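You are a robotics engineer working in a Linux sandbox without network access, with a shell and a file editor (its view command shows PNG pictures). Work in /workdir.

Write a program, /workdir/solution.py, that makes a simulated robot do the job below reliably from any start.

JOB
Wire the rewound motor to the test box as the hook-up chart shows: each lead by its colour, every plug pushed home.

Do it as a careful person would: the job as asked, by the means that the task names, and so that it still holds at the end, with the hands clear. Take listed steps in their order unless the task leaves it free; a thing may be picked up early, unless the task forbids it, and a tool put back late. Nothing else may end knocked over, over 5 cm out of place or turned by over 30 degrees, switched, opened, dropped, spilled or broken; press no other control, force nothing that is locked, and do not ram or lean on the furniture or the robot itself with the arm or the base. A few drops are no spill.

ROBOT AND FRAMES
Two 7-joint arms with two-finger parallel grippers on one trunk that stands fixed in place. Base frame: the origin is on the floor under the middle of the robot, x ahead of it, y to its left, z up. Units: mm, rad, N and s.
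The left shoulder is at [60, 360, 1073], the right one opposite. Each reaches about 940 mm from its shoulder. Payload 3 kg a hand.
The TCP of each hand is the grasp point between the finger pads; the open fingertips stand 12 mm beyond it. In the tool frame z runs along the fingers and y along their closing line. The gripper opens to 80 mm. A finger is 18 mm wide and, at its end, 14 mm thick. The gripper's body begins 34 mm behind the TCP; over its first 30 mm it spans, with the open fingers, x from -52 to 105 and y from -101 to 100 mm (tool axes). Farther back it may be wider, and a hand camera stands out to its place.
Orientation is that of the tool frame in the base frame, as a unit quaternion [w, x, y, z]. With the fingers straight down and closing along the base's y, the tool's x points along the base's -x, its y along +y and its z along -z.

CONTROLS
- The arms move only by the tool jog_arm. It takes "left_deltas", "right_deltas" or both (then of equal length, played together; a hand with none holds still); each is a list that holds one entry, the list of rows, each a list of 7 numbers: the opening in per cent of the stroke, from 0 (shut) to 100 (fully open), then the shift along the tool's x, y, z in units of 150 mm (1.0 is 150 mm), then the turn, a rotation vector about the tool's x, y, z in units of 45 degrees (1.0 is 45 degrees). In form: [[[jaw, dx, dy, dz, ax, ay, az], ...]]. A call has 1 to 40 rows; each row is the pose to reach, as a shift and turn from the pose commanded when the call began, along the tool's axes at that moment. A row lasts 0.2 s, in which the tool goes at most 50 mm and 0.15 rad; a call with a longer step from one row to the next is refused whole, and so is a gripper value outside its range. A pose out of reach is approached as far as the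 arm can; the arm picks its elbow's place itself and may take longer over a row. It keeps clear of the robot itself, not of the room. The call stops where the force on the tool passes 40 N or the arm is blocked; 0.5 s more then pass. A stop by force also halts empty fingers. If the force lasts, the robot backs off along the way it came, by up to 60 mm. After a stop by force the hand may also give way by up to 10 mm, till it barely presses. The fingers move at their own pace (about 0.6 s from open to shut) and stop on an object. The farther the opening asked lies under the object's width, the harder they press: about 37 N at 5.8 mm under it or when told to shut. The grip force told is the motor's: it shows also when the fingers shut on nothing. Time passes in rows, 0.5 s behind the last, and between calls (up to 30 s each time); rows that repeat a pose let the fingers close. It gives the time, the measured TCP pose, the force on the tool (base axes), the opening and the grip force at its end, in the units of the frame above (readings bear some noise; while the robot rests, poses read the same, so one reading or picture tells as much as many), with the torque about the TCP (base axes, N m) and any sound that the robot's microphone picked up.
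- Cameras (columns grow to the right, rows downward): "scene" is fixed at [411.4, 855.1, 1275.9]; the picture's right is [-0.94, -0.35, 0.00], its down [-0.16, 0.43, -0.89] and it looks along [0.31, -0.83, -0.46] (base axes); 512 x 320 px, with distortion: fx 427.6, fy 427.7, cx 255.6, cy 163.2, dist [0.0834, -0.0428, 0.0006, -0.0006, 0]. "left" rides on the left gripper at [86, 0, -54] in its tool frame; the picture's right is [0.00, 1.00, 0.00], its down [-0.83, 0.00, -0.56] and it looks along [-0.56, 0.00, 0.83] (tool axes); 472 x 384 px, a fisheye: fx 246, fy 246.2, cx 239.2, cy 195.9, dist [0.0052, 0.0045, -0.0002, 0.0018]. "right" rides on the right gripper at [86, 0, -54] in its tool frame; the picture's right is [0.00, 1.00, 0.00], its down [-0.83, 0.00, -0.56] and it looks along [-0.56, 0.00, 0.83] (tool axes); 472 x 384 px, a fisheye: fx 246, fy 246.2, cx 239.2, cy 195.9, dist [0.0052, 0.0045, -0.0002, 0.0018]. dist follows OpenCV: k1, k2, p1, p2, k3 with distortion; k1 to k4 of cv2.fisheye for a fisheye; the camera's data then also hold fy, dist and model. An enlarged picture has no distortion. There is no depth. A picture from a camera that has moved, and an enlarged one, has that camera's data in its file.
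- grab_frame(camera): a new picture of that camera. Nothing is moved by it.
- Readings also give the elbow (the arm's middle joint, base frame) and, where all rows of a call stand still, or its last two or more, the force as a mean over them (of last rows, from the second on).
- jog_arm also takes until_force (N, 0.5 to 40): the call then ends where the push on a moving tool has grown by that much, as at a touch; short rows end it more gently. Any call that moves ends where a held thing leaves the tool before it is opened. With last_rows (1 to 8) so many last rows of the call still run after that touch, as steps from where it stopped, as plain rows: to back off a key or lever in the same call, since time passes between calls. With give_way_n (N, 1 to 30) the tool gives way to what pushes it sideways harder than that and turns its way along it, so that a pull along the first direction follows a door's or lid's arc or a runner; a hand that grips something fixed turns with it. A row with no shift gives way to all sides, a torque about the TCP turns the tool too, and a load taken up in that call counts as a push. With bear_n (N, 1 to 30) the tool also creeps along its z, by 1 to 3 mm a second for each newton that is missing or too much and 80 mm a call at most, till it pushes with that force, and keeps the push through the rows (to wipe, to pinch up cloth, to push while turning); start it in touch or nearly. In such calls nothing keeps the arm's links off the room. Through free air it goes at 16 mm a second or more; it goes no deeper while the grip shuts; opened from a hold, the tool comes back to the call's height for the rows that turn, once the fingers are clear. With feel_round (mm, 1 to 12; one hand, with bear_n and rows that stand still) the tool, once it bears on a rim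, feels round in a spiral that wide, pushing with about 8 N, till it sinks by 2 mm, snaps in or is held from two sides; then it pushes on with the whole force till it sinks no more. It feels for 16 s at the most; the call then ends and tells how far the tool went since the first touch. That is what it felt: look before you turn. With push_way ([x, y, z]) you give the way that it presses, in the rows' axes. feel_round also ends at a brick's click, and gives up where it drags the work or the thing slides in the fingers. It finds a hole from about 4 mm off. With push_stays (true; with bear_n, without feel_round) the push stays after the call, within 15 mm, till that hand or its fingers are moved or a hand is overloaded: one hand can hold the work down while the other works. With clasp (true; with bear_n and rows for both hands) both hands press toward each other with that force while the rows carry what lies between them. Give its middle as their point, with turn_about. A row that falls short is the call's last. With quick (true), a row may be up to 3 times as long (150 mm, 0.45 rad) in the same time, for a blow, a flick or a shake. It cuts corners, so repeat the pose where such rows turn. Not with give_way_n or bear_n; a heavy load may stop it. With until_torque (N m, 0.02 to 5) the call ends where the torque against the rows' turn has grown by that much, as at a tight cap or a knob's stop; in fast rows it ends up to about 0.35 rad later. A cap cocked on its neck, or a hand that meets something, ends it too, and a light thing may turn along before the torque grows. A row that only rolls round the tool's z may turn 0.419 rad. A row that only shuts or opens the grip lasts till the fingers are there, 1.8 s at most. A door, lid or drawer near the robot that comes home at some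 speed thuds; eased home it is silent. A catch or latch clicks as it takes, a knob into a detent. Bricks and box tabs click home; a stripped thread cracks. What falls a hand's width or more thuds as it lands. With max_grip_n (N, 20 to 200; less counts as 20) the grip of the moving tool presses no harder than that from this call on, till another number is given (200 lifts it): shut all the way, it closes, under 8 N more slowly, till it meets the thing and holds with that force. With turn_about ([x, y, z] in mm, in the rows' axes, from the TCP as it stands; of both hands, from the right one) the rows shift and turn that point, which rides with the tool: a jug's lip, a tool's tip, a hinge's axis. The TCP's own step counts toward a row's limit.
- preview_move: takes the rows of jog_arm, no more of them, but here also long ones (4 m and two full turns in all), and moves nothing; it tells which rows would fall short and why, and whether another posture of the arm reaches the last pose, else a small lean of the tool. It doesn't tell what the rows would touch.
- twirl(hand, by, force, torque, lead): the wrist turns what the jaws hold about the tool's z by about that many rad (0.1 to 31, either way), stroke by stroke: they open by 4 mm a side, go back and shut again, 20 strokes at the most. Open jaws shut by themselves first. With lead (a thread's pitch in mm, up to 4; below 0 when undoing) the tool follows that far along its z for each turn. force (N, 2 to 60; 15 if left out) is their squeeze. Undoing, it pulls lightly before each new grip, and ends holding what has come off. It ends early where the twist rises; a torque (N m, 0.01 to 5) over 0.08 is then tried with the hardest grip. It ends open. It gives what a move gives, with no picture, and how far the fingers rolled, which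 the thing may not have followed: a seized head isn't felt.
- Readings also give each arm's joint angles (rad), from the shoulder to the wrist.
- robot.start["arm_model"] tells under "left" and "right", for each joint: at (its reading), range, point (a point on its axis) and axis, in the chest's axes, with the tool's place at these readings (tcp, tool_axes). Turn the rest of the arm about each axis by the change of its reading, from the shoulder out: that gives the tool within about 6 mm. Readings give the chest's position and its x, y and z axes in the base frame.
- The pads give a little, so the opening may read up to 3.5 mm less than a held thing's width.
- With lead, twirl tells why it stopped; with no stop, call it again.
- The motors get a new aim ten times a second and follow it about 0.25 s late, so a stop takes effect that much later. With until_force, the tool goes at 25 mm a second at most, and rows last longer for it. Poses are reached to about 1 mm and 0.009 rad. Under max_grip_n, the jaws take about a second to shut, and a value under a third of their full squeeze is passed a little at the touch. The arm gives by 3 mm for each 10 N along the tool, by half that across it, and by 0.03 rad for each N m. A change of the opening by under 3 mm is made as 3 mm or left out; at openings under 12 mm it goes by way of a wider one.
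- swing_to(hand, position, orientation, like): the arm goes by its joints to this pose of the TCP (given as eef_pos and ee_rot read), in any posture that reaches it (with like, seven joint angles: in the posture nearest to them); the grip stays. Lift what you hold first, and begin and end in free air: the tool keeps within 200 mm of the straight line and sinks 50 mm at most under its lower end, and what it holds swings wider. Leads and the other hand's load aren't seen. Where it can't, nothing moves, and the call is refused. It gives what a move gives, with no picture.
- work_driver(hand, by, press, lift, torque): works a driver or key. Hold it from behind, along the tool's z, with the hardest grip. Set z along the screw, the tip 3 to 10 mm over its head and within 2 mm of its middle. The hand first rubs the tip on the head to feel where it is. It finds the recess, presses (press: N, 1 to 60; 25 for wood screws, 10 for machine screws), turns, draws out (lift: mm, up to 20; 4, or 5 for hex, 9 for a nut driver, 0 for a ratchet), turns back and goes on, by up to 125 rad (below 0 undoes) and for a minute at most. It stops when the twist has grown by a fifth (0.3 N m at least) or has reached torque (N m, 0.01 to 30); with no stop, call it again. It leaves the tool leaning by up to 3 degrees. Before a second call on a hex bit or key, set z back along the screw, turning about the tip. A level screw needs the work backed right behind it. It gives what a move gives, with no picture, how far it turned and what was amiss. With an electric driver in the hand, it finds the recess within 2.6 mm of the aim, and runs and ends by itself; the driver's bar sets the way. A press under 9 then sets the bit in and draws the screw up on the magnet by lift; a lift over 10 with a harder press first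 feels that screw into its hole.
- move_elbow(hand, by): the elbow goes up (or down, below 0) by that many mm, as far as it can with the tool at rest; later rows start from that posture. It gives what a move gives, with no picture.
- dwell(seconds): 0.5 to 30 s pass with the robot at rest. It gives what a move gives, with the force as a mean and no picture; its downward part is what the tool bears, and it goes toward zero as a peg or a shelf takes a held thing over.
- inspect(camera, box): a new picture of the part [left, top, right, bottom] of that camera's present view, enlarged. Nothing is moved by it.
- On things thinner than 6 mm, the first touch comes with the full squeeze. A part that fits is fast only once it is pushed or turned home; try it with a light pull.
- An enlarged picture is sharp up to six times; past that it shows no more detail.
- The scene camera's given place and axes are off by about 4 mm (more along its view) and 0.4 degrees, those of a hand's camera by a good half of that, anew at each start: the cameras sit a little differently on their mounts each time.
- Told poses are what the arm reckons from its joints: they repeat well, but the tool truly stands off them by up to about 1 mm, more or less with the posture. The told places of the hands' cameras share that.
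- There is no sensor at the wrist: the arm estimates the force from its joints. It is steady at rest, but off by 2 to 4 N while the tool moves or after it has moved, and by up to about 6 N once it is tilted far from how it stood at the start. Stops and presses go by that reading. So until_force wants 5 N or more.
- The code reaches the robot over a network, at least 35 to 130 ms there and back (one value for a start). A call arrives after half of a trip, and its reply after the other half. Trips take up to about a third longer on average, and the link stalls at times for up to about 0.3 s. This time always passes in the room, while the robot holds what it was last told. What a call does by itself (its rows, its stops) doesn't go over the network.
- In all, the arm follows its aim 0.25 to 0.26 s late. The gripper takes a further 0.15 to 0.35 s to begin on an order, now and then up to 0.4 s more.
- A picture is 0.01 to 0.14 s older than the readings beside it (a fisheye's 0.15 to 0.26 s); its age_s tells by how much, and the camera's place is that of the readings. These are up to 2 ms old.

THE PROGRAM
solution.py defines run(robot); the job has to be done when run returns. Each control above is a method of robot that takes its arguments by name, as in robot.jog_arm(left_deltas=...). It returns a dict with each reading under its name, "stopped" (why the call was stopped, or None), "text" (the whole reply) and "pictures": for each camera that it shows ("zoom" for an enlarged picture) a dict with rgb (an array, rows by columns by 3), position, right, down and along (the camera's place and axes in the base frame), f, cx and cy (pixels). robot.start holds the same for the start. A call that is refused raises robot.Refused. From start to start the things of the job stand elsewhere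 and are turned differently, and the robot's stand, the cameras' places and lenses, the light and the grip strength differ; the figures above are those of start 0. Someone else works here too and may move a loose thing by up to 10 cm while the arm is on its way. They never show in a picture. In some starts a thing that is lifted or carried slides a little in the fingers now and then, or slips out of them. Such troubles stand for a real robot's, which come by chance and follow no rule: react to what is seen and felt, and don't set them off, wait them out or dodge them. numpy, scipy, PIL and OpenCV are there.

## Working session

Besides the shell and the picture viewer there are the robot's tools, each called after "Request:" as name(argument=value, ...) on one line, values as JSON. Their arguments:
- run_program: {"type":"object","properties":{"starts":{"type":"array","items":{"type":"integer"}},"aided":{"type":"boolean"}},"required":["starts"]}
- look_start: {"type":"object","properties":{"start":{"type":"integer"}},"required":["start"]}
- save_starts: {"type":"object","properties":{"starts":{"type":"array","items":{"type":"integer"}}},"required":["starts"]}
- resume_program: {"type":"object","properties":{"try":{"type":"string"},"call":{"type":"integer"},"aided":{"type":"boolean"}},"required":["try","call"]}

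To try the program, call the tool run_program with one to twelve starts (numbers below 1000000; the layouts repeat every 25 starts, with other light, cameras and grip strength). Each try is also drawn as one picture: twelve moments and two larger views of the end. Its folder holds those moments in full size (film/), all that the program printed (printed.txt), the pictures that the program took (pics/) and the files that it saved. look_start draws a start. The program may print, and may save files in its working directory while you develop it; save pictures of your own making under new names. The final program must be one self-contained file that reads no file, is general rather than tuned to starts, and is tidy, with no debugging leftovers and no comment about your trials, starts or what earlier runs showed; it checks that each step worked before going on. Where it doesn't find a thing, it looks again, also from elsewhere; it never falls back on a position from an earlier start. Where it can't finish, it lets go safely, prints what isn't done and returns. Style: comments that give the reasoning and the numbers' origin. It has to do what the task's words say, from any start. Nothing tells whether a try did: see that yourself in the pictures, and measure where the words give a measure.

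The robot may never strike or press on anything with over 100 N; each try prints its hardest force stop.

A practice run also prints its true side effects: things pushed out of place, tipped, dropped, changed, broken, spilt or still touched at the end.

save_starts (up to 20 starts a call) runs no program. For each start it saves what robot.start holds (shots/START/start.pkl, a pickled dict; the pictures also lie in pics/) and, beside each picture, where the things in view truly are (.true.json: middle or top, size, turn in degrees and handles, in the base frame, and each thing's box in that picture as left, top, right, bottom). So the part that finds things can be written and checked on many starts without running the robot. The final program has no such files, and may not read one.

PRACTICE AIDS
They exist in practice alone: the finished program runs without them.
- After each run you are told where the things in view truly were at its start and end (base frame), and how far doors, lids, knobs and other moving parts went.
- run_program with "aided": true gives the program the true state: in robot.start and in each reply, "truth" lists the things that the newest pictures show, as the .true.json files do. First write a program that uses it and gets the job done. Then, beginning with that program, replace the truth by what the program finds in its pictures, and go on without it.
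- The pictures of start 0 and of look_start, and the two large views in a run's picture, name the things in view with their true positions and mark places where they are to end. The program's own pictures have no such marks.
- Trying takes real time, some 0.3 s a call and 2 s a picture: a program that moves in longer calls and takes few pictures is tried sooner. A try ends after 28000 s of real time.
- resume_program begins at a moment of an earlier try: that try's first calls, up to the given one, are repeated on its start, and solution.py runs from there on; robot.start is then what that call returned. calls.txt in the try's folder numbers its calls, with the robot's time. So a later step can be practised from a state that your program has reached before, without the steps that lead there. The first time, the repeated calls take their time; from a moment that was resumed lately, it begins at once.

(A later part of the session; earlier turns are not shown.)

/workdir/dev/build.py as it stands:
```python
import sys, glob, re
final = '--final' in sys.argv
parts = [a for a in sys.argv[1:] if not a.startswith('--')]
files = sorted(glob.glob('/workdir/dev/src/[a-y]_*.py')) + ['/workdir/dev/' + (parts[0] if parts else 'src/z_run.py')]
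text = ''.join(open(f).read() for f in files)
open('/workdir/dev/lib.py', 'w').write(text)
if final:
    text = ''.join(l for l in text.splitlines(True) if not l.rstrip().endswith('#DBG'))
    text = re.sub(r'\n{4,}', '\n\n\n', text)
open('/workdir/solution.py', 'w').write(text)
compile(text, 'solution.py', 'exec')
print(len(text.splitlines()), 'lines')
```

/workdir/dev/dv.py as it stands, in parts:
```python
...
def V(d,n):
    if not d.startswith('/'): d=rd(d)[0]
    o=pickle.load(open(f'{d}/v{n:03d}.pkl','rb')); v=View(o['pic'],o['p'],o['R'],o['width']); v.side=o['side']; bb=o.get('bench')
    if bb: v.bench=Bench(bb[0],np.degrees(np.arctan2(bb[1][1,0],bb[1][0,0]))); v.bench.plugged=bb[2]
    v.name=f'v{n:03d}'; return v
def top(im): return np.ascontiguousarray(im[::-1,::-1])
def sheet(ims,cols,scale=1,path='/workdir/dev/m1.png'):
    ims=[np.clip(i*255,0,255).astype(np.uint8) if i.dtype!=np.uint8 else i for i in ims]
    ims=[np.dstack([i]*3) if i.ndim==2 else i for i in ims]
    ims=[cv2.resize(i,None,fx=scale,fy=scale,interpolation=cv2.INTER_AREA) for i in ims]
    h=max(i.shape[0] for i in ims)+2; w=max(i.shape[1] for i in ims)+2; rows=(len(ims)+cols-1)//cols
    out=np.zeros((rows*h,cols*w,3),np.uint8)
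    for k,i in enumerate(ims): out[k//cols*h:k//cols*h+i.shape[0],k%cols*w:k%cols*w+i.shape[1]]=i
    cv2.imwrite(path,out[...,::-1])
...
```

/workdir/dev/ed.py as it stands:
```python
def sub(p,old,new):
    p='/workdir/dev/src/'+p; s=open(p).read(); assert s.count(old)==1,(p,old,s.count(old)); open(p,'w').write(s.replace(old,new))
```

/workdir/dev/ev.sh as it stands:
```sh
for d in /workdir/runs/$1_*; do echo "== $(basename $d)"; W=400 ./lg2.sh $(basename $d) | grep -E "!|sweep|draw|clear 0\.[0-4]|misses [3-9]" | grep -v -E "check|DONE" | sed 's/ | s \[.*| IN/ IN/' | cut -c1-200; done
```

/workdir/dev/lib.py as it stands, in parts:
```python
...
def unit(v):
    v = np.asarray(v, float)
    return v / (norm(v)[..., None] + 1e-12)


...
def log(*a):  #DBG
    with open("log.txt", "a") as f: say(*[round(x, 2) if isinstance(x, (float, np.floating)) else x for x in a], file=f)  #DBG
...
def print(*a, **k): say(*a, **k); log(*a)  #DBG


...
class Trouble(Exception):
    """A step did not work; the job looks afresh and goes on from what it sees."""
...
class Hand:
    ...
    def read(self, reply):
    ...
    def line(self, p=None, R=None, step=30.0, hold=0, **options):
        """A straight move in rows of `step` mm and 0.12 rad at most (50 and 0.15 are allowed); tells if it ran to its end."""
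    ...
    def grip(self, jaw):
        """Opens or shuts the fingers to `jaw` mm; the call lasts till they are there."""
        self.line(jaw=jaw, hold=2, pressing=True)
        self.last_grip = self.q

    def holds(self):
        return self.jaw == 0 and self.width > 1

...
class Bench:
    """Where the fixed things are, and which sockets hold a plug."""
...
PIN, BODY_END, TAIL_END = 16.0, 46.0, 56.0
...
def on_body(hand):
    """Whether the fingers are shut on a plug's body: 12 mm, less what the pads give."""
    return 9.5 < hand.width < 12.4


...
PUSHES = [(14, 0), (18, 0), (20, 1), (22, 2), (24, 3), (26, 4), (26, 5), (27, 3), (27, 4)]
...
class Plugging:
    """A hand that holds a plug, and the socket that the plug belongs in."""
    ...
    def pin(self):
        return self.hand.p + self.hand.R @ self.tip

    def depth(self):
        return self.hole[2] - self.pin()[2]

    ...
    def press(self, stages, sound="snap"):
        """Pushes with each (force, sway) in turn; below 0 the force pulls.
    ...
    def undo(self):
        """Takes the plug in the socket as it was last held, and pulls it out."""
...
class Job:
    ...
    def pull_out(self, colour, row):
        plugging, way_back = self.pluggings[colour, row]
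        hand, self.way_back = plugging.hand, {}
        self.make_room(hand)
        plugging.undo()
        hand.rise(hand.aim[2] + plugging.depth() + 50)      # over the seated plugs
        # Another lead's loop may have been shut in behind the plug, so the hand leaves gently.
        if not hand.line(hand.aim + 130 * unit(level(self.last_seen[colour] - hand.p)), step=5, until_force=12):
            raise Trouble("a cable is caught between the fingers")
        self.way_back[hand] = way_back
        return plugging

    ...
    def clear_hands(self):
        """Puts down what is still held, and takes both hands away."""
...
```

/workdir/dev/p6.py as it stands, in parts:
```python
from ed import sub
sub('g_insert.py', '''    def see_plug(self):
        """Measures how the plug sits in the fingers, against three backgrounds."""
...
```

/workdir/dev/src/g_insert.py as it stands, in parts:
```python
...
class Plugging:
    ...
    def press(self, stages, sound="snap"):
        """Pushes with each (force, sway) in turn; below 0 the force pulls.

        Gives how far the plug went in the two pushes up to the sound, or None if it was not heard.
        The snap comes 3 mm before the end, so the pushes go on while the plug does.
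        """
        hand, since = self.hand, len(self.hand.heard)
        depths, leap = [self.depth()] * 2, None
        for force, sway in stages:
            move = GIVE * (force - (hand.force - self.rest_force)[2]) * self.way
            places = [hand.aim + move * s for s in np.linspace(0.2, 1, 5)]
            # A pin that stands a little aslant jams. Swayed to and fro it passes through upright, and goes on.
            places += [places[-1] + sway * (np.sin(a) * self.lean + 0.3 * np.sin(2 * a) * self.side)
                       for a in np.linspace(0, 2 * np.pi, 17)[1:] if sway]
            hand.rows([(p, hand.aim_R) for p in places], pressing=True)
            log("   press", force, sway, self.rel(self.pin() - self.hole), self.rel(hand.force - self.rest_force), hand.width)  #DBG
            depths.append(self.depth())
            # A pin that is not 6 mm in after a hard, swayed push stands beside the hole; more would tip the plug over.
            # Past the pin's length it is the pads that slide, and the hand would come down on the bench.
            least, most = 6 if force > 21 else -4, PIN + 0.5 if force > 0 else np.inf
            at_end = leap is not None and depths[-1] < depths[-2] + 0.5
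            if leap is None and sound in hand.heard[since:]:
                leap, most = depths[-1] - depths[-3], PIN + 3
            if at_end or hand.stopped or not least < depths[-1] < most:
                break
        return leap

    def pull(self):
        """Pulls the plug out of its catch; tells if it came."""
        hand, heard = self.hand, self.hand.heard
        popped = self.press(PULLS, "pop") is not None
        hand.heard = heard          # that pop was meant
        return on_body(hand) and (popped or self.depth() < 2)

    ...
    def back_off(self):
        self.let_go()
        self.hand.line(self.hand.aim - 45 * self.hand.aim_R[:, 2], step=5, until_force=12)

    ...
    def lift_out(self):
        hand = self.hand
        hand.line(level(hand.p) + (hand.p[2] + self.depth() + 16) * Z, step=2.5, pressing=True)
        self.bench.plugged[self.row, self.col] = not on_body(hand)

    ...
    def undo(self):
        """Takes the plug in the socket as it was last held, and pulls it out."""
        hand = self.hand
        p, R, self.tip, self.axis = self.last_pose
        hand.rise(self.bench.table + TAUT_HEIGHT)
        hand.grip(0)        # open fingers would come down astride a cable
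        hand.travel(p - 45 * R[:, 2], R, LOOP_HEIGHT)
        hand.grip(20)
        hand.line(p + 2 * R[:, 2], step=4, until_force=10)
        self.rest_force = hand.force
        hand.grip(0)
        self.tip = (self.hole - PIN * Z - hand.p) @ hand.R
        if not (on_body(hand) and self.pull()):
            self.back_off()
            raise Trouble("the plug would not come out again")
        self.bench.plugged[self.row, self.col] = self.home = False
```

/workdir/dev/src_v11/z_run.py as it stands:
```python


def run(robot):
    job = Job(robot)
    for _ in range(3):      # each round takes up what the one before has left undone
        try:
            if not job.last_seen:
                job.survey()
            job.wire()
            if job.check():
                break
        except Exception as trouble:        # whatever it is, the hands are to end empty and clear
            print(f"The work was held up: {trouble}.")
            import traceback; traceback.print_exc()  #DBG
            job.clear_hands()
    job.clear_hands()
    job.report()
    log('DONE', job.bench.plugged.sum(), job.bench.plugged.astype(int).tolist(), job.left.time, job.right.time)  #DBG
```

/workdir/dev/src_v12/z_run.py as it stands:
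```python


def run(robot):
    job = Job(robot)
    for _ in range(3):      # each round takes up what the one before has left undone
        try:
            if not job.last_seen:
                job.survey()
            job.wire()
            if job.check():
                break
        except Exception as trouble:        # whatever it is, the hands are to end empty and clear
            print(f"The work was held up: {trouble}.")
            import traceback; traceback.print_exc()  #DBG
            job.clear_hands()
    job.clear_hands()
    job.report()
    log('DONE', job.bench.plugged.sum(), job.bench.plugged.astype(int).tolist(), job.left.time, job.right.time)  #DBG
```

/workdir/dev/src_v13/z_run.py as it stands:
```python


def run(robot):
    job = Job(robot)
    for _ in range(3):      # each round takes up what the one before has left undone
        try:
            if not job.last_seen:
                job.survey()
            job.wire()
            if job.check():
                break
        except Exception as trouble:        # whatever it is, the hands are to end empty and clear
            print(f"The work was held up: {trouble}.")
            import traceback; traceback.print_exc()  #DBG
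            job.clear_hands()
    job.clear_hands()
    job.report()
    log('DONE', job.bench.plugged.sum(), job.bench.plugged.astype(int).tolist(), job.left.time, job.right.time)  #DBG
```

```bash
cd /workdir/dev; cp -r src src_v14; python3 build.py --final; cp ../solution.py solution_v14_final.py; L=../runs/084_start46/log.txt; n=$(grep -n "has slipped" $L | head -1 | cut -d: -f1); sed -n "$((n-14)),$((n+50))p" $L | grep -v "^   picture" | cut -c1-170; grep -n -B12 "would not" $L | grep -E "press|stopped" | head -8 | cut -c1-170; sed -n "$((n-14)),$((n+22))p" $L | grep "picture" | awk '{printf $2" "}'
```

```text
1853 lines
   held [ 0.47  0.    0.06 -0.01  0.27  0.  ] q 2.49 tip [-40.77   0.11   0.87]
   hole touch [-0.93 -0.01 -2.31] tip moved [ 0.06 -0.18 -0.47] tilt [-0. -0. -1.] reach 42.9
   poke 0.0 0 [ 0.46 -0.12 -4.19] [-1.4 -0.2  1.7]
   steepen 0
   press 14 0 [  0.22  -0.21 -10.77] [-0.4 -1.1 10. ] 11.0
   press 18 0 [  0.12  -0.36 -11.77] [ 1.5 -0.5 17.9] 11.0
   press 20 1 [  0.14  -0.28 -12.28] [ 2.5 -1.2 21.3] 11.0
   press 22 2 [ -0.25  -0.42 -12.88] [-1.4  1.8 17.9] 11.0
   press 24 3 [  0.33  -0.68 -14.28] [ 0.4  2.  26.2] 11.0
   press 26 4 [  0.59  -0.74 -14.68] [-0.4  2.5 24.1] 11.0
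   press 26 5 [  0.41  -0.67 -15.28] [-1.5  2.7 25.9] 11.0
   press 27 3 [  0.82  -0.67 -15.39] [-0.2  4.2 26.3] 11.0
   press 27 4 [  0.83  -0.63 -15.58] [ 0.8  3.5 28.9] 11.0
   DATA left 0 sized [ -0.11  -0.64 -17.9 ] touch [  0.83  -0.63 -15.58] leap None
With the yellow lead, the plug has slipped in the fingers.
With the yellow lead, the plug would not come out again.
With the yellow lead, the plug would not come out again.
With the yellow lead, the plug would not come out again.
With the yellow lead, the plug would not come out again.
With the yellow lead, the plug would not come out again.
With the yellow lead, the plug would not come out again.
===== black 0 True
search black [ 727.99 -190.91  724.8 ] [<black [ 728.1 -190.8  724.8] yaw -132 dip -0 s 0.74>]
search black [ 703.97 -259.6   718.8 ] [<black [ 727.4 -190.9  733.5] yaw -132 dip -0 s 0.77>]
   pick right <black [ 727.4 -190.9  733.5] yaw -132 dip -0 s 0.77> <grip -90 skew 0 open 26>
   close <black [ 728.3 -191.7  733.5] yaw -132 dip -0 s 0.81>
   close <black [ 728.  -191.4  733.5] yaw -132 dip -0 s 0.73>
   gripped 11.0 z -1.2 [-0.27  1.1   0.65  1.48 -0.82  0.84 -3.3 ]
   prior [-38.22  -0.     1.8 ] [-1.  0. -0.]
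   held [-4.41  0.19  0.29 -0.26 -0.22  0.01] q 3.58 tip [-33.81  -0.05   1.67]
   socket [3.29 0.25 5.28] clear 0.8
   stopped right [639.5 -24.3 798.9] stopped in row 10 (right hand): the force on the tool changed by as much as was asked; the commanded pose now lies on the row's line,
   held [-1.24 -0.55  0.49  0.11  0.22  0.  ] q 2.67 tip [-32.57   0.36   1.12]
   hole touch [ 0.87 -0.    2.25] tip moved [0.56 0.41 1.24] tilt [ 0. -0. -1.] reach 40.1
   poke 0.0 0 [-0.56  0.1  -4.21] [-3.7  1.5  1.9]
   steepen 0
   press 14 0 [ -0.09   0.04 -11.  ] [-0.2  1.4 10.4] 11.0
   press 18 0 [  0.33  -0.07 -13.99] [-3.1 -0.  12.8] 11.0
    heard: snap
   press 20 1 [  0.3   -0.21 -16.29] [-1.1  1.3 18.4] 11.0
   press 22 2 [  0.65  -0.21 -17.48] [-0.2  0.1 20.2] 11.0
   DATA right 0 sized [  1.52  -0.22 -15.24] touch [  0.65  -0.21 -17.48] leap 5.28
   SEAT 54 0 3 639.77 -19.85 766.33 17.3
With the yellow lead, the plug would not come out again.
With the yellow lead, the plug would not come out again.
With the yellow lead, the plug would not come out again.
With the yellow lead, the plug would not come out again.
With the yellow lead, the plug would not come out again.
With the yellow lead, the plug would not come out again.
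With the yellow lead, the plug would not come out again.
===== red 1 False
128-   press 14 0 [  0.22  -0.21 -10.77] [-0.4 -1.1 10. ] 11.0
129-   press 18 0 [  0.12  -0.36 -11.77] [ 1.5 -0.5 17.9] 11.0
130-   press 20 1 [  0.14  -0.28 -12.28] [ 2.5 -1.2 21.3] 11.0
131-   press 22 2 [ -0.25  -0.42 -12.88] [-1.4  1.8 17.9] 11.0
132-   press 24 3 [  0.33  -0.68 -14.28] [ 0.4  2.  26.2] 11.0
133-   press 26 4 [  0.59  -0.74 -14.68] [-0.4  2.5 24.1] 11.0
134-   press 26 5 [  0.41  -0.67 -15.28] [-1.5  2.7 25.9] 11.0
135-   press 27 3 [  0.82  -0.67 -15.39] [-0.2  4.2 26.3] 11.0
43 44 45 46 47 48 49 50 
```

```bash
cd /workdir/dev; python3 - <<'E'
from dv import *
ims=[]
for n in (42,43,48,49,50,51):
    try: v=V('084_start46',n)
    except Exception as e: print(n,e); continue
    im=top(v.rgb).copy(); cv2.putText(im,f"{n} w{v.width}",(8,34),0,1.1,(255,0,255),2); ims.append(im)
sheet(ims,6,0.52)
E
L=../runs/084_start46/log.txt; sed -n 104,139p $L | grep -v press | cut -c1-150; grep -A3 "^def on_body" src/*.py; grep -E "^check" $L
```

```text
   ready left (<yellow [706.4 228.7 724.8] yaw 114 dip -0 s 0.89>, <grip -90 skew 30 open 38>)
===== yellow 0 True
   picture 34 left t 276.1
   picture 35 left t 277.8
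search yellow [706.37 228.71 724.8 ] [<yellow [705.3 228.5 733.2] yaw 113 dip 0 s 0.89>]
   pick left <yellow [705.3 228.5 733.2] yaw 113 dip 0 s 0.89> <grip -90 skew 30 open 38>
   picture 36 left t 289.7
   close <yellow [709.5 229.8 733.2] yaw 108 dip 0 s 0.89>
   picture 37 left t 292.3
   close <yellow [709.1 229.7 733.2] yaw 115 dip 15 s 0.87>
   gripped 11.0 z -1.98 [-0.15  0.88  0.32  1.84 -0.43  0.24 -3.31]
   prior [-37.53  -0.     1.21] [-1.  0.  0.]
   picture 38 left t 311.4
   picture 39 left t 313.1
   picture 40 left t 315.1
   held [ 2.78  0.03 -0.68  1.52 -0.49 -0.  ] q 3.2 tip [-40.3    0.28   0.94]
   picture 41 left t 317.9
   socket [0.32 0.37 4.48] clear 0.69
   stopped left [641.5  15.6 801.7] stopped in row 15 (left hand): the force on the tool changed by as much as was asked; the commanded pose now lies 
   picture 42 left t 323.0
   held [ 0.47  0.    0.06 -0.01  0.27  0.  ] q 2.49 tip [-40.77   0.11   0.87]
   hole touch [-0.93 -0.01 -2.31] tip moved [ 0.06 -0.18 -0.47] tilt [-0. -0. -1.] reach 42.9
   poke 0.0 0 [ 0.46 -0.12 -4.19] [-1.4 -0.2  1.7]
   steepen 0
   DATA left 0 sized [ -0.11  -0.64 -17.9 ] touch [  0.83  -0.63 -15.58] leap None
With the yellow lead, the plug has slipped in the fingers.
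With the yellow lead, the plug would not come out again.
src/f_grips.py:def on_body(hand):
src/f_grips.py-    """Whether the fingers are shut on a plug's body: 12 mm, less what the pads give."""
src/f_grips.py-    return 9.5 < hand.width < 12.4
check [-0.11 -0.18  0.95  0.19  0.2   0.2  -0.36 -0.46 -0.05 -0.37 -0.12 -0.12] [-0.09 -0.14  0.75  0.15 -0.03  0.16 -0.34 -0.45  0.02 -0.49  0.09 -0.18] [0, 0]
check [-0.1  -0.19 -0.18  0.2   0.22  0.19 -0.35 -0.47 -0.04 -0.46 -0.13 -0.14] [-0.13 -0.18 -0.23  0.15 -0.15  0.13 -0.35 -0.44  0.06 -0.53  0.1  -0.22] [0, 0]
```

View /workdir/dev/m1.png

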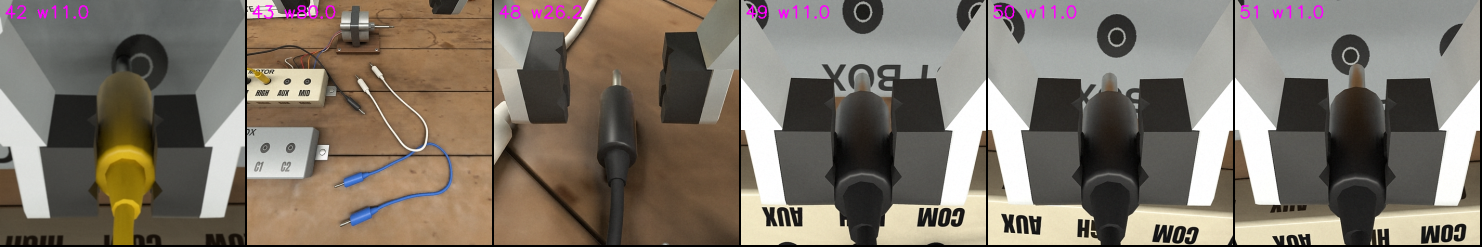

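```bash
cd /workdir/dev; python3 - <<'E'
from ed import sub
sub('g_insert.py','''                    return leap
            self.lift_out()''','''                    return leap
                self.pull()         # jammed, it would slide out of the pads in a straight lift
            self.lift_out()''')
sub('g_insert.py','''        hand.line(p + 2 * R[:, 2], step=4, until_force=10)
        self.rest_force = hand.force
        hand.grip(0)
        self.tip = (self.hole - PIN * Z - hand.p) @ hand.R
        if not (on_body(hand) and self.pull()):
            self.back_off()
            raise Trouble("the plug would not come out again")
        self.bench.plugged[self.row, self.col] = self.home = False
''','''        there = hand.line(p + 2 * R[:, 2], step=4, until_force=10)
        self.rest_force = hand.force
        hand.grip(0)
        self.tip = (self.hole - PIN * Z - hand.p) @ hand.R
        empty, out = there and not hand.holds(), on_body(hand) and self.pull()
        if empty or out:
            self.bench.plugged[self.row, self.col] = self.home = False
        if not out:
            self.back_off()
            raise Trouble("the plug is not in its socket" if empty else "the plug would not come out again")
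''')
E
./ev.sh 084 | cut -c1-170 | head -50; grep -E "=====|pick|With|move to|lay again|draw out" ../runs/084_start72/log.txt | sed -n '14,60p' | cut -c1-110 | grep -v -E "red|green"
```

```text
== 084_start17
[89] blue 1 False IN right cle
[137] red 0 True IN left clear 0.6 misses 0 press 24 err [-1.27 0.2 -17.34] leap 2.78 reach 43.2 | SEAT 147 0 0 647.51 100.93 758.34 17.37 | ! proud False crept True atte
    [147] ! heard: pop sweep [0. -12. 2.] [0. 50. 2.] | 
    [150] ! With the red lead, the plug sits too far aslant in the fingers. 
== 084_start42
== 084_start43
    [23] ! With the black lead, something lies under the fingers beside the black plug. 
    [27] ! With the black lead, something lies under the fingers beside the black plug. 
== 084_start44
== 084_start45
[23] yellow 1 False IN left clear 0.61 misses 3 press 20 err [0.47 0.4 -15.6] leap 5.85 reach 43.0 | SEAT 33 1 3 758.76 30.91 761.38 15.57 | 
[55] red 1 False IN left clear 0.54 misses 3 press 20 err [0.72 -0.16 -15.35] leap 5.47 reach 43.6 | SEAT 65 1 1 758.81 110.95 761.28 15.22 | 
[67] white 1 False IN right clear 0.33,0.45,0.26,0.44 misses 0 press 22 err [1.07 -0.59 -16.2
    [88] ! heard: pop sweep [0. 11. 2.] [0. -50. 2.] | IN right clear 0.52 misses 1 press 22 err [0.4 -0.41 -16.59] leap 6.34 reach 44.6 | SEAT 94 1 4 764.16 -9.96 759.24
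    [94] ! heard: pop sweep [8.49 8.49 2.] [-35.36 -35.36 2.] | rest <white [733 -177 724] yaw -120 s 1.00> way -100 lean 0.0 | IN right clear 0.58 misses 0 press 20 err 
    [118] ! With the blue lead, something lies under the fingers beside the blue plug. 
    [122] ! With the blue lead, the plug has slipped in the fingers. draw out [632.44 -192.04 724.3] | 
    [136] ! With the blue lead, the white one hangs in the way and goes first. 
    [150] ! With the white lead, something lies under the fingers beside the white plug. 
    [154] ! With the white lead, something lies under the fingers beside the white plug. 
== 084_start46
[21] yellow 1 False IN left clear 0.77 misses 3 press 24 err [-0.12 0.03 -17.89] leap 5.39 reach 42.3 | SEAT 31 1 3 757.7 -18.87 760.23 17.78 | 
    [42] ! With the yellow lead, the plug has slipped in the fingers. 
    [42] ! With the yellow lead, the plug would not come out again. 
    [42] ! With the yellow lead, the plug would not come out again. 
    [42] ! With the yellow lead, the plug would not come out again. 
    [42] ! With the yellow lead, the plug would not come out again. 
    [42] ! With the yellow lead, the plug would not come out again. 
    [42] ! With the yellow lead, the plug would not come out again. 
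    [54] ! With the yellow lead, the plug would not come out again. 
    [54] ! With the yellow lead, the plug would not come out again. 
    [54] ! With the yellow lead, the plug would not come out again. 
    [54] ! With the yellow lead, the plug would not come out again. 
    [54] ! With the yellow lead, the plug would not come out again. 
    [54] ! With the yellow lead, the plug would not come out again. 
    [54] ! With the yellow lead, the plug would not come out again. 
[54] red 1 False IN left clear 0.71 misses 5 press 24 err [0.87 0.46 -19.64] leap 4.81 reach 49.5 | SEAT 64 1 1 758.49 61.41 760.02 19.58 | 
[78] green 1 False IN left clear 0.75 
    [161] ! With the yellow lead, something lies under the fingers beside the yellow plug. 
    [164] ! With the yellow lead, the yellow plug is not where it was seen. 
== 084_start47
[57] red 1 False IN left clear 0.48,0.44,0.71 misses 0 press 26 err [2.04 -0.05 -22.73] leap 5.49 reach 44.1 | SEAT 69 1 1 810.3 -37.55 761.04 22.63 | ! proud True crept 
    [69] ! heard: pop sweep [0. -12. 2.] [0. 50. 2.] | IN left clear 0.6 misses 3 press 24 err [0.7 -0.18 -19.41] leap 6.38 reach 38.8 | SEAT 75 1 1 810.89 -37.98 760.95 
    [75] ! heard: pop sweep [8.49 -8.49 2.] [-35.36 35.36 2.] | rest <red [783 126 724] yaw 120 s 1.00> way 100 lean 0.0 | IN left clear 0.6 misses 5 press 24 err [0.03 -
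    [80] ! heard: pop sweep [-12. 0. 2.] [50. 0. 2.] | IN left clear 0.56 misses 3 press 24 err [-0.02 -0.09 -17.53] leap 5.9 reach 36.0 | SEAT 86 1 1 811.1 -38.14 761.1 
[104] green 1 False IN left clear 0.65 misses 3 press 22 err [0.27 0.36 -18.21] leap 5.46 reach 43.9 | SEAT 114 1 0 810.22 2.59 761.07 18.23 | 
    [134] ! With the blue lead, the white one hangs in the way and goes first. 
    [148] ! With the white lead, something lies under the fingers beside the white plug. 
== 084_start48
===== white 1 False
   pick right <white [ 839.1 -339.7  724.7] yaw -8 dip -0 s 0.92> <grip 44 skew 15 open 31>
With the white lead, something lies under the fingers beside the white plug.
===== white 1 False
   pick right <white [ 815.6 -315.5  724.7] yaw 28 dip -0 s 0.90> <grip 44 skew 30 open 33>
With the white lead, something lies under the fingers beside the white plug.
===== white 1 False
   pick right <white [ 837.6 -339.9  724.7] yaw -10 dip -0 s 0.91> <grip 44 skew 15 open 26>
With the white lead, something lies under the fingers beside the white plug.
===== white 1 False
   pick right <white [ 816.4 -315.9  724.7] yaw 28 dip -0 s 0.91> <grip 44 skew 30 open 38>
With the white lead, something lies under the fingers beside the white plug.
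===== white 1 False
   move to <white [ 814.1 -412.2  724.7] yaw 0 dip -0 s 1.00>
   pick right <white [ 836.3 -341.   724.7] yaw -10 dip -0 s 0.90> <grip -65 skew 0 open 26>
===== white 1 False
   pick right <white [ 792.5 -337.1  724.7] yaw 41 dip -0 s 0.94> <grip 44 skew 0 open 26>
===== white 0 False
===== blue 1 False
   pick right <blue [ 608.9 -334.1  724.7] yaw 84 dip -0 s 0.91> <grip 44 skew 0 open 26>
===== blue 0 False
   move to <blue [ 685.9 -359.9  724.7] yaw -128 dip -0 s 1.00>
   pick right <blue [ 792.9 -331.8  724.7] yaw -119 dip -0 s 0.89> <grip 65 skew 30 open 38>
With the blue lead, something lies under the fingers beside the blue plug.
===== blue 0 False
   move to <blue [ 685.9 -359.9  724.7] yaw -128 dip -0 s 1.00>
   pick right <blue [ 792.8 -332.7  724.7] yaw -119 dip -0 s 0.90> <grip 90 skew 30 open 38>
With the blue lead, something lies under the fingers beside the blue plug.
===== blue 0 False
   move to <blue [ 697.2 -368.1  724.7] yaw -124 dip -0 s 1.00>
   pick right <blue [ 792.9 -332.4  724.7] yaw -119 dip -0 s 0.89> <grip -90 skew 30 open 38>
With the blue lead, something lies under the fingers beside the blue plug.
===== blue 0 False
   lay again blue
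===== blue 0 False
===== blue 0 True
   pick right <blue [ 709.8 -356.7  724.7] yaw -142 dip -0 s 0.91> <grip -90 skew 0 open 26>
===== white 0 True
   pick right <white [ 778.1 -300.9  724.7] yaw -143 dip -0 s 0.92> <grip -90 skew 0 open 26>
```

```bash
cd /workdir/dev; python3 - <<'E'
import re,glob,collections
C=collections.defaultdict(collections.Counter)
for d in sorted(glob.glob('/workdir/runs/0[78]*_start*')):
    try: L=open(d+'/log.txt').read()
    except: continue
    o=collections.defaultdict(list)
    for m in re.finditer(r'poke (\S+) (\S+).*?DATA (\w+) (\d)',L,re.S):
        k=m.group(3)[0]+m.group(4); v=round(float(m.group(1))/1.15) if m.group(2)=='0' else 's'; o[k].append(v); C[k][v]+=1
    if any(v=='s' or abs(v)>1 for l in o.values() for v in l): print(d[-11:],' '.join(f"{k}:{','.join(map(str,o[k]))}" for k in sorted(o)))
for k in C: print(k,dict(C[k]))
E
```

```text
076_start26 l0:0,0,0 l1:-2,0 r0:0,0,0 r1:0,0,0,0
076_start63 l0:0,0,0 l1:0,0,0 r0:0,3,0 r1:0,0,0
078_start39 l0:0,0,1 l1:-1,0 r0:0,0,0 r1:0,0,-1,-2
078_start41 l0:2,0,0,0,0 l1:0,0,-1 r0:0,0,0 r1:0,0,0
078_start88 l0:0,0,0 l1:0,0,0 r0:0,0,0 r1:-2,-1,-1
80_start113 l0:0,0,0 l1:0,-3,-2 r0:0,0,0 r1:0,0,0,-1,0,0
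080_start40 l0:0,0,0 l1:-2,0,-3 r0:0,0,0 r1:0,0,-2
080_start64 l0:0,0,0 l1:0,-1 r0:0,0,0 r1:2,0,0,0
084_start45 l0:0,0,0 l1:-2,-2,0 r0:0,0,0 r1:-1,0,0,-1,0,-1
084_start46 l0:0,0,0,0 l1:-2,-3,0,-2 r0:0,0,0 r1:0,0,0
084_start47 l0:0,0,0 l1:0,-2,-3,-2,-2 r0:0,0,0 r1:-1,0,0,0
084_start72 l0:0,0,0 l1:-2,0 r0:0,0,0 r1:-1,0,0,0,0
r1 {0: 74, -1: 18, -2: 3, 2: 1}
l1 {0: 46, -2: 11, -1: 14, -3: 4}
l0 {0: 82, 1: 1, 2: 1}
r0 {0: 79, 3: 1}
```

```bash
cd /workdir/dev; python3 - <<'E'
from dv import *
ims=[]
for r,n in ((47,69),(47,75),(47,80),(47,86),(45,88),(45,94)):
    v=V(f'084_start{r}',n)
    im=top(v.rgb).copy(); cv2.putText(im,f"{r}:{n}",(8,34),0,1.1,(255,0,255),2); ims.append(im)
sheet(ims,6,0.52)
E
sed -n '/^def shows_gap/,/^$/p' src/e_fine.py; sed -n '/^def shows_gap/,$p' src/e_fine.py | sed -n 3,24p; grep -h "! proud" ../runs/084_start4[57]/log.txt
```

```text
def shows_gap(view, hole):
    """Tells if the plug in a hole stands proud of the box: then its body's colour ends short of the collar."""
    sight = view.eye - hole
    toward = unit(level(sight))
    across = np.cross(Z, toward)
    image = cv2.GaussianBlur(np.sqrt(view.rgb.astype(np.float32)), (0, 0), 2.0)
    # The collar's near half shows, within a millimetre or so of where the hole was found.
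    shifts = grid(-2, 2.1, -3, 3.1, 0, 0.125).reshape(-1, 3) @ (across, np.cross(unit(sight), across), toward)
    edge = collar_edge(view, 15 * image.mean(-1), hole + shifts, 2.0)[:, 15:46].mean(1)
    centre = hole + shifts[np.argmax(edge - 0.02 * norm(shifts) ** 2)]
    # A band on the body from just over its chamfer up; from a steep view the rim seems higher.
    heights = 1.2 + sight[2] / (sight @ toward) + np.arange(0, 3.5, 0.25)
    angles = np.radians(np.linspace(-45, 45, 15))[:, None]
    band = centre + heights[:, None, None] * Z + 5.5 * (np.cos(angles) * toward + np.sin(angles) * across)
    # Over that height, shading changes the colour by 1.5 at most, and a gap as wide as a squashed cable by 4 or more.
    return norm(np.ptp(view.sample(image, band), axis=0)).mean() > 2.5
    sight = view.eye - hole
    toward = unit(level(sight))
    across = np.cross(Z, toward)
    image = cv2.GaussianBlur(np.sqrt(view.rgb.astype(np.float32)), (0, 0), 2.0)
    # The collar's near half shows, within a millimetre or so of where the hole was found.
    shifts = grid(-2, 2.1, -3, 3.1, 0, 0.125).reshape(-1, 3) @ (across, np.cross(unit(sight), across), toward)
    edge = collar_edge(view, 15 * image.mean(-1), hole + shifts, 2.0)[:, 15:46].mean(1)
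    centre = hole + shifts[np.argmax(edge - 0.02 * norm(shifts) ** 2)]
    # A band on the body from just over its chamfer up; from a steep view the rim seems higher.
    heights = 1.2 + sight[2] / (sight @ toward) + np.arange(0, 3.5, 0.25)
    angles = np.radians(np.linspace(-45, 45, 15))[:, None]
    band = centre + heights[:, None, None] * Z + 5.5 * (np.cos(angles) * toward + np.sin(angles) * across)
    # Over that height, shading changes the colour by 1.5 at most, and a gap as wide as a squashed cable by 4 or more.
    return norm(np.ptp(view.sample(image, band), axis=0)).mean() > 2.5
! proud True crept False attempt 1
! proud True crept False attempt 2
! proud True crept False attempt 3
! proud True crept False attempt 1
! proud True crept False attempt 2
! proud False crept True attempt 3
! proud True crept False attempt 4
```

View /workdir/dev/m1.png

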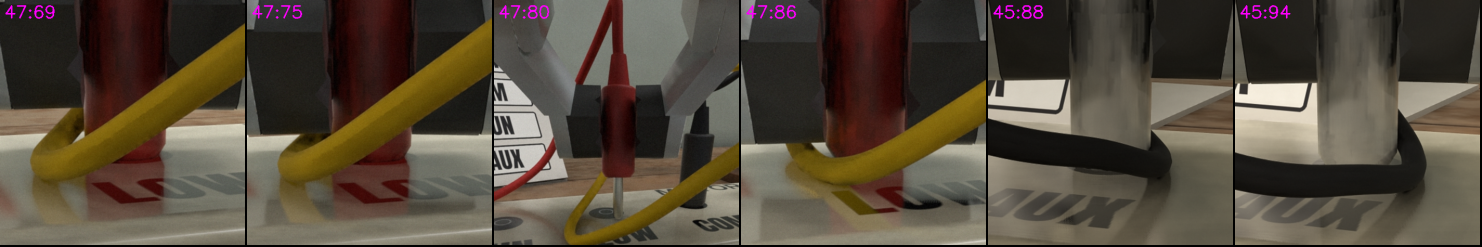

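```bash
cd /workdir/dev; awk '$2>320 && $2<333' ../runs/084_start46/calls.txt; cat > r46.py <<'E'


def run(robot):
    job = Job(robot)
    job.bench = bench = job.left.bench = job.right.bench = Bench(np.array([645.0, 0, 758.8]), 0)
    job.columns = {'red': (0, 1), 'blue': (1, 5), 'yellow': (2, 3), 'black': (3, 2), 'green': (4, 0), 'white': (5, 4)}
    job.sides = dict(red=1, green=1, yellow=1, blue=-1, black=-1, white=-1)
    bench.plugged[1, 2:4] = True
    h = job.left
    h.jaw = 0
    g = Plugging(h, 0, 2, -X, np.array([-40.77, 0.11, 0.87]), unit(-Z @ h.R * (1, 0, 1)))
    g.hole = g.pin() + 8.7 * Z
    leap = g.press(PUSHES)
    print("leap", leap, g.depth())
    print("pull", g.pull(), h.width)
    g.lift_out()
    print("out", h.width, bench.plugged[0, 2])
    print("run", g.run(1), g.home)
    # an empty socket
    p, R, tip, axis = g.last_pose
    e = Plugging(h, 0, 0, -X, tip, axis)
    e.last_pose, e.hole = (p + 80 * Y, R, tip, axis), g.hole + 80 * Y
    bench.plugged[0, 0] = True
    try:
        e.undo()
    except Trouble as t:
        print(t, bench.plugged[0, 0])
    job.clear_hands()
E
python3 build.py r46.py
```

```text
182 323.0 s jog_arm
183 323.1 s inspect
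184 324.5 s jog_arm
185 327.1 s jog_arm
186 328.9 s jog_arm
187 330.5 s jog_arm
188 332.1 s jog_arm
1928 lines
```

Request:
resume_program(try="084_start46", call=186)

```text
start 46: the program crashed; ended at 458 s after 51 calls; force stops 0; side effects: test yellow lead a is still touched; picture: runs/085_start46/film.png
truly, at the start (base frame, mm): red test lead middle [628.0, 302.0, 723.0]; red plug middle [562.0, 226.0, 726.0], turned -28.0 degrees; red plug middle [596.0, 197.0, 726.0], turned -26.0 degrees; blue test lead middle [613.0, -301.0, 723.0]; blue plug middle [562.0, -209.0, 726.0], turned -177.0 degrees; blue plug middle [604.0, -196.0, 726.0], turned 176.0 degrees; yellow test lead middle [666.0, 341.0, 723.0]; yellow plug middle [646.0, 237.0, 726.0], turned -120.0 degrees; yellow plug middle [689.0, 238.0, 726.0], turned 154.0 degrees; black test lead middle [665.0, -328.0, 725.0]; black plug middle [672.0, -220.0, 726.0], turned -9.0 degrees; black plug middle [708.0, -236.0, 726.0], turned -14.0 degrees; green test lead middle [875.0, 314.0, 722.0]; green plug middle [811.0, 231.0, 726.0], turned -20.0 degrees; green plug middle [851.0, 212.0, 726.0], turned 149.0 degrees; white test lead middle [737.0, -318.0, 724.0]
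truly, at the end (base frame, mm): red test lead middle [697.0, 102.0, 759.0]; red plug middle [594.0, 106.0, 766.0], turned 65.0 degrees; red plug middle [609.0, 157.0, 727.0], turned 44.0 degrees; blue test lead middle [613.0, -301.0, 722.0]; blue plug middle [562.0, -209.0, 726.0], turned -177.0 degrees; blue plug middle [604.0, -196.0, 726.0], turned 97.0 degrees; yellow test lead middle [735.0, 41.0, 830.0]; yellow plug middle [635.0, 23.0, 799.0], turned 166.0 degrees; yellow plug middle [762.0, -20.0, 772.0], turned 171.0 degrees; black test lead middle [803.0, -67.0, 762.0]; black plug middle [762.0, 20.0, 772.0], turned 23.0 degrees; black plug middle [726.0, -194.0, 726.0], turned -42.0 degrees; green test lead middle [875.0, 314.0, 722.0]; green plug middle [811.0, 231.0, 726.0], turned -20.0 degrees; green plug middle [851.0, 212.0, 726.0], turned 149.0 degrees; white test lead middle [706.0, -284.0, 723.0]
leap 1.091020749765221 16.385289136238725
pull True 11.0
out 11.0 False
Traceback (most recent call last):
  File "solution.py", line 1918, in run
    print("run", g.run(1), g.home)
                 ~~~~~^^^
  File "solution.py", line 1317, in run
    leap = self.push_in()
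  File "solution.py", line 1295, in push_in
    self.see_plug(tilt)
    ~~~~~~~~~~~~~^^^^^^
  File "solution.py", line 1107, in see_plug
    raise Trouble("the plug sits too far aslant in the fingers")
<run_path>.Trouble: the plug sits too far aslant in the fingers
```

```bash
cd /workdir/dev; python3 build.py --final; grep -v picture ../runs/085_start46/log.txt | cut -c1-100 | sed -n 7,40p
```

```text
1856 lines
    heard: snap
   press 26 5 [ -0.02  -0.49 -16.19] [ 0.3  4.8 24.7] 11.2
   press 27 3 [  0.22  -0.49 -16.39] [ 1.5  3.9 29.2] 11.2
leap 1.09 16.39
   press -12 0 [  1.74  -0.41 -14.84] [ -5.2   4.9 -22.2] 11.0
   press -17 1 [  1.62  -0.57 -14.64] [ -0.8   3.8 -14.7] 11.0
   press -21 2 [-1.8   0.02 -4.8 ] [-1.3  1.5 -9.1] 11.0
    heard: pop
   press -25 3 [-1.47  0.86  3.79] [ 0.6  1.2 -5.5] 11.0
   press -28 4 [-3.97  2.11 17.29] [ 2.1  0.5 -6.3] 11.0
pull True 11.0
out 11.0 False
   held [ 1.84 -0.01 -0.57  2.91 -0.14 -0.  ] q 2.71 tip [-42.52   0.23  -0.45]
   socket [ 1.58 -0.04  4.35] clear 0.7
   stopped left [640.5  15.8 803.8] stopped in row 14 (left hand): the force on the tool changed by 
   held [ 0.15 -0.25  0.33  0.12  0.05  0.  ] q 2.65 tip [-42.63   0.45  -0.86]
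   hole touch [-0.81 -0.01 -1.9 ] tip moved [ 0.4   0.23 -0.14] tilt [ 0. -0. -1.] reach 45.0
   poke 0.0 0 [ 0.18  0.34 -4.58] [-1.1 -0.5  2.5]
   steepen 0
   press 14 0 [  0.28   0.33 -10.76] [ 0.3 -1.2 11.9] 11.0
   press 18 0 [  0.22   0.14 -11.35] [ 0.  -0.2 18.3] 11.0
   press 20 1 [  0.18   0.06 -11.76] [ 0.1 -0.4 19.2] 11.0
   press 22 2 [  0.28   0.08 -12.16] [ 0.8 -0.2 21.6] 11.0
   press 24 3 [ -0.03  -0.25 -13.16] [-2.2  1.5 23.8] 11.0
   press 26 4 [  0.39  -0.63 -13.57] [-2.7  1.4 25.5] 11.2
   press 26 5 [  0.47  -0.71 -14.38] [-2.5  1.7 24.1] 11.2
   press 27 3 [  0.73  -0.55 -14.58] [ 0.1  1.5 29. ] 11.2
   press 27 4 [  0.75  -0.61 -14.89] [-0.8  2.5 24.5] 11.2
   DATA left 0 sized [ -0.06  -0.62 -16.79] touch [  0.75  -0.61 -14.89] leap None
   press -12 0 [  1.41  -0.39 -12.32] [ -6.2   2.1 -18.9] 11.2
   press -17 1 [  1.29  -0.45 -12.11] [ -3.4  -0.2 -14.2] 11.0
   press -21 2 [-1.64  1.09 -0.47] [-0.7 -2.3  0.4] 11.2
   press -25 3 [-2.72  2.89 14.72] [-1.6 -0.6  0.3] 11.2
   held [ 5.54  0.92 -0.91  2.42  0.59 -0.  ] q 2.77 tip [-48.03  -0.89  -2.2 ]
```

```bash
cd /workdir/dev; python3 - <<'E'
s=open('r46.py').read()
a=s.index('    leap = g.press'); b=s.index('    # an empty')
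s=s[:a]+'''    g.last_pose = h.p + (g.depth() - PIN) * Z, h.aim_R, g.tip, g.axis
    g.press(PUSHES[:2])
    g.back_off()
    bench.plugged[0, 2] = True
'''+s[b:].replace('0, 0, -X','0, 4, -X').replace('+ 80 * Y','- 80 * Y').replace('plugged[0, 0]','plugged[0, 4]').replace('    job.clear_hands()','''    g.undo()
    print("undone", bench.plugged[0, 2], h.width)
    job.clear_hands()''')
open('r46.py','w').write(s)
E
python3 build.py r46.py
```

```text
1928 lines
```

Request:
resume_program(try="084_start46", call=186)

```text
start 46: the program ran to its end; ended at 410 s after 33 calls; force stops 0; side effects: none; picture: runs/086_start46/film.png
truly, at the start (base frame, mm): red test lead middle [628.0, 302.0, 723.0]; red plug middle [562.0, 226.0, 726.0], turned -28.0 degrees; red plug middle [596.0, 197.0, 726.0], turned -26.0 degrees; blue test lead middle [613.0, -301.0, 723.0]; blue plug middle [562.0, -209.0, 726.0], turned -177.0 degrees; blue plug middle [604.0, -196.0, 726.0], turned 176.0 degrees; yellow test lead middle [666.0, 341.0, 723.0]; yellow plug middle [646.0, 237.0, 726.0], turned -120.0 degrees; yellow plug middle [689.0, 238.0, 726.0], turned 154.0 degrees; black test lead middle [665.0, -328.0, 725.0]; black plug middle [672.0, -220.0, 726.0], turned -9.0 degrees; black plug middle [708.0, -236.0, 726.0], turned -14.0 degrees; green test lead middle [875.0, 314.0, 722.0]; green plug middle [811.0, 231.0, 726.0], turned -20.0 degrees; green plug middle [851.0, 212.0, 726.0], turned 149.0 degrees; white test lead middle [737.0, -318.0, 724.0]
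truly, at the end (base frame, mm): red test lead middle [678.0, 99.0, 770.0]; red plug middle [576.0, 107.0, 737.0], turned -63.0 degrees; red plug middle [607.0, 162.0, 726.0], turned -115.0 degrees; blue test lead middle [613.0, -301.0, 722.0]; blue plug middle [562.0, -209.0, 726.0], turned -177.0 degrees; blue plug middle [604.0, -196.0, 726.0], turned 97.0 degrees; yellow test lead middle [780.0, 44.0, 784.0]; yellow plug middle [663.0, 28.0, 768.0], turned 137.0 degrees; yellow plug middle [762.0, -20.0, 772.0], turned 170.0 degrees; black test lead middle [803.0, -67.0, 762.0]; black plug middle [762.0, 20.0, 772.0], turned 23.0 degrees; black plug middle [726.0, -194.0, 726.0], turned -42.0 degrees; green test lead middle [875.0, 314.0, 722.0]; green plug middle [811.0, 231.0, 726.0], turned -20.0 degrees; green plug middle [851.0, 212.0, 726.0], turned 149.0 degrees; white test lead middle [706.0, -284.0, 723.0]
the plug is not in its socket False
undone False 11.0
```

```bash
cd /workdir/dev; python3 build.py --final; cp ../solution.py solution_v15_final.py; cp -r src src_v15; grep -n -E "DBG|log\(\"|pickle|open\(" ../solution.py; python3 -m pyflakes ../solution.py 2>&1 | head; diff solution_v13_final.py ../solution.py | grep -c '^[<>]'
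```

```text
1856 lines
python3.13: No module named pyflakes
40
```

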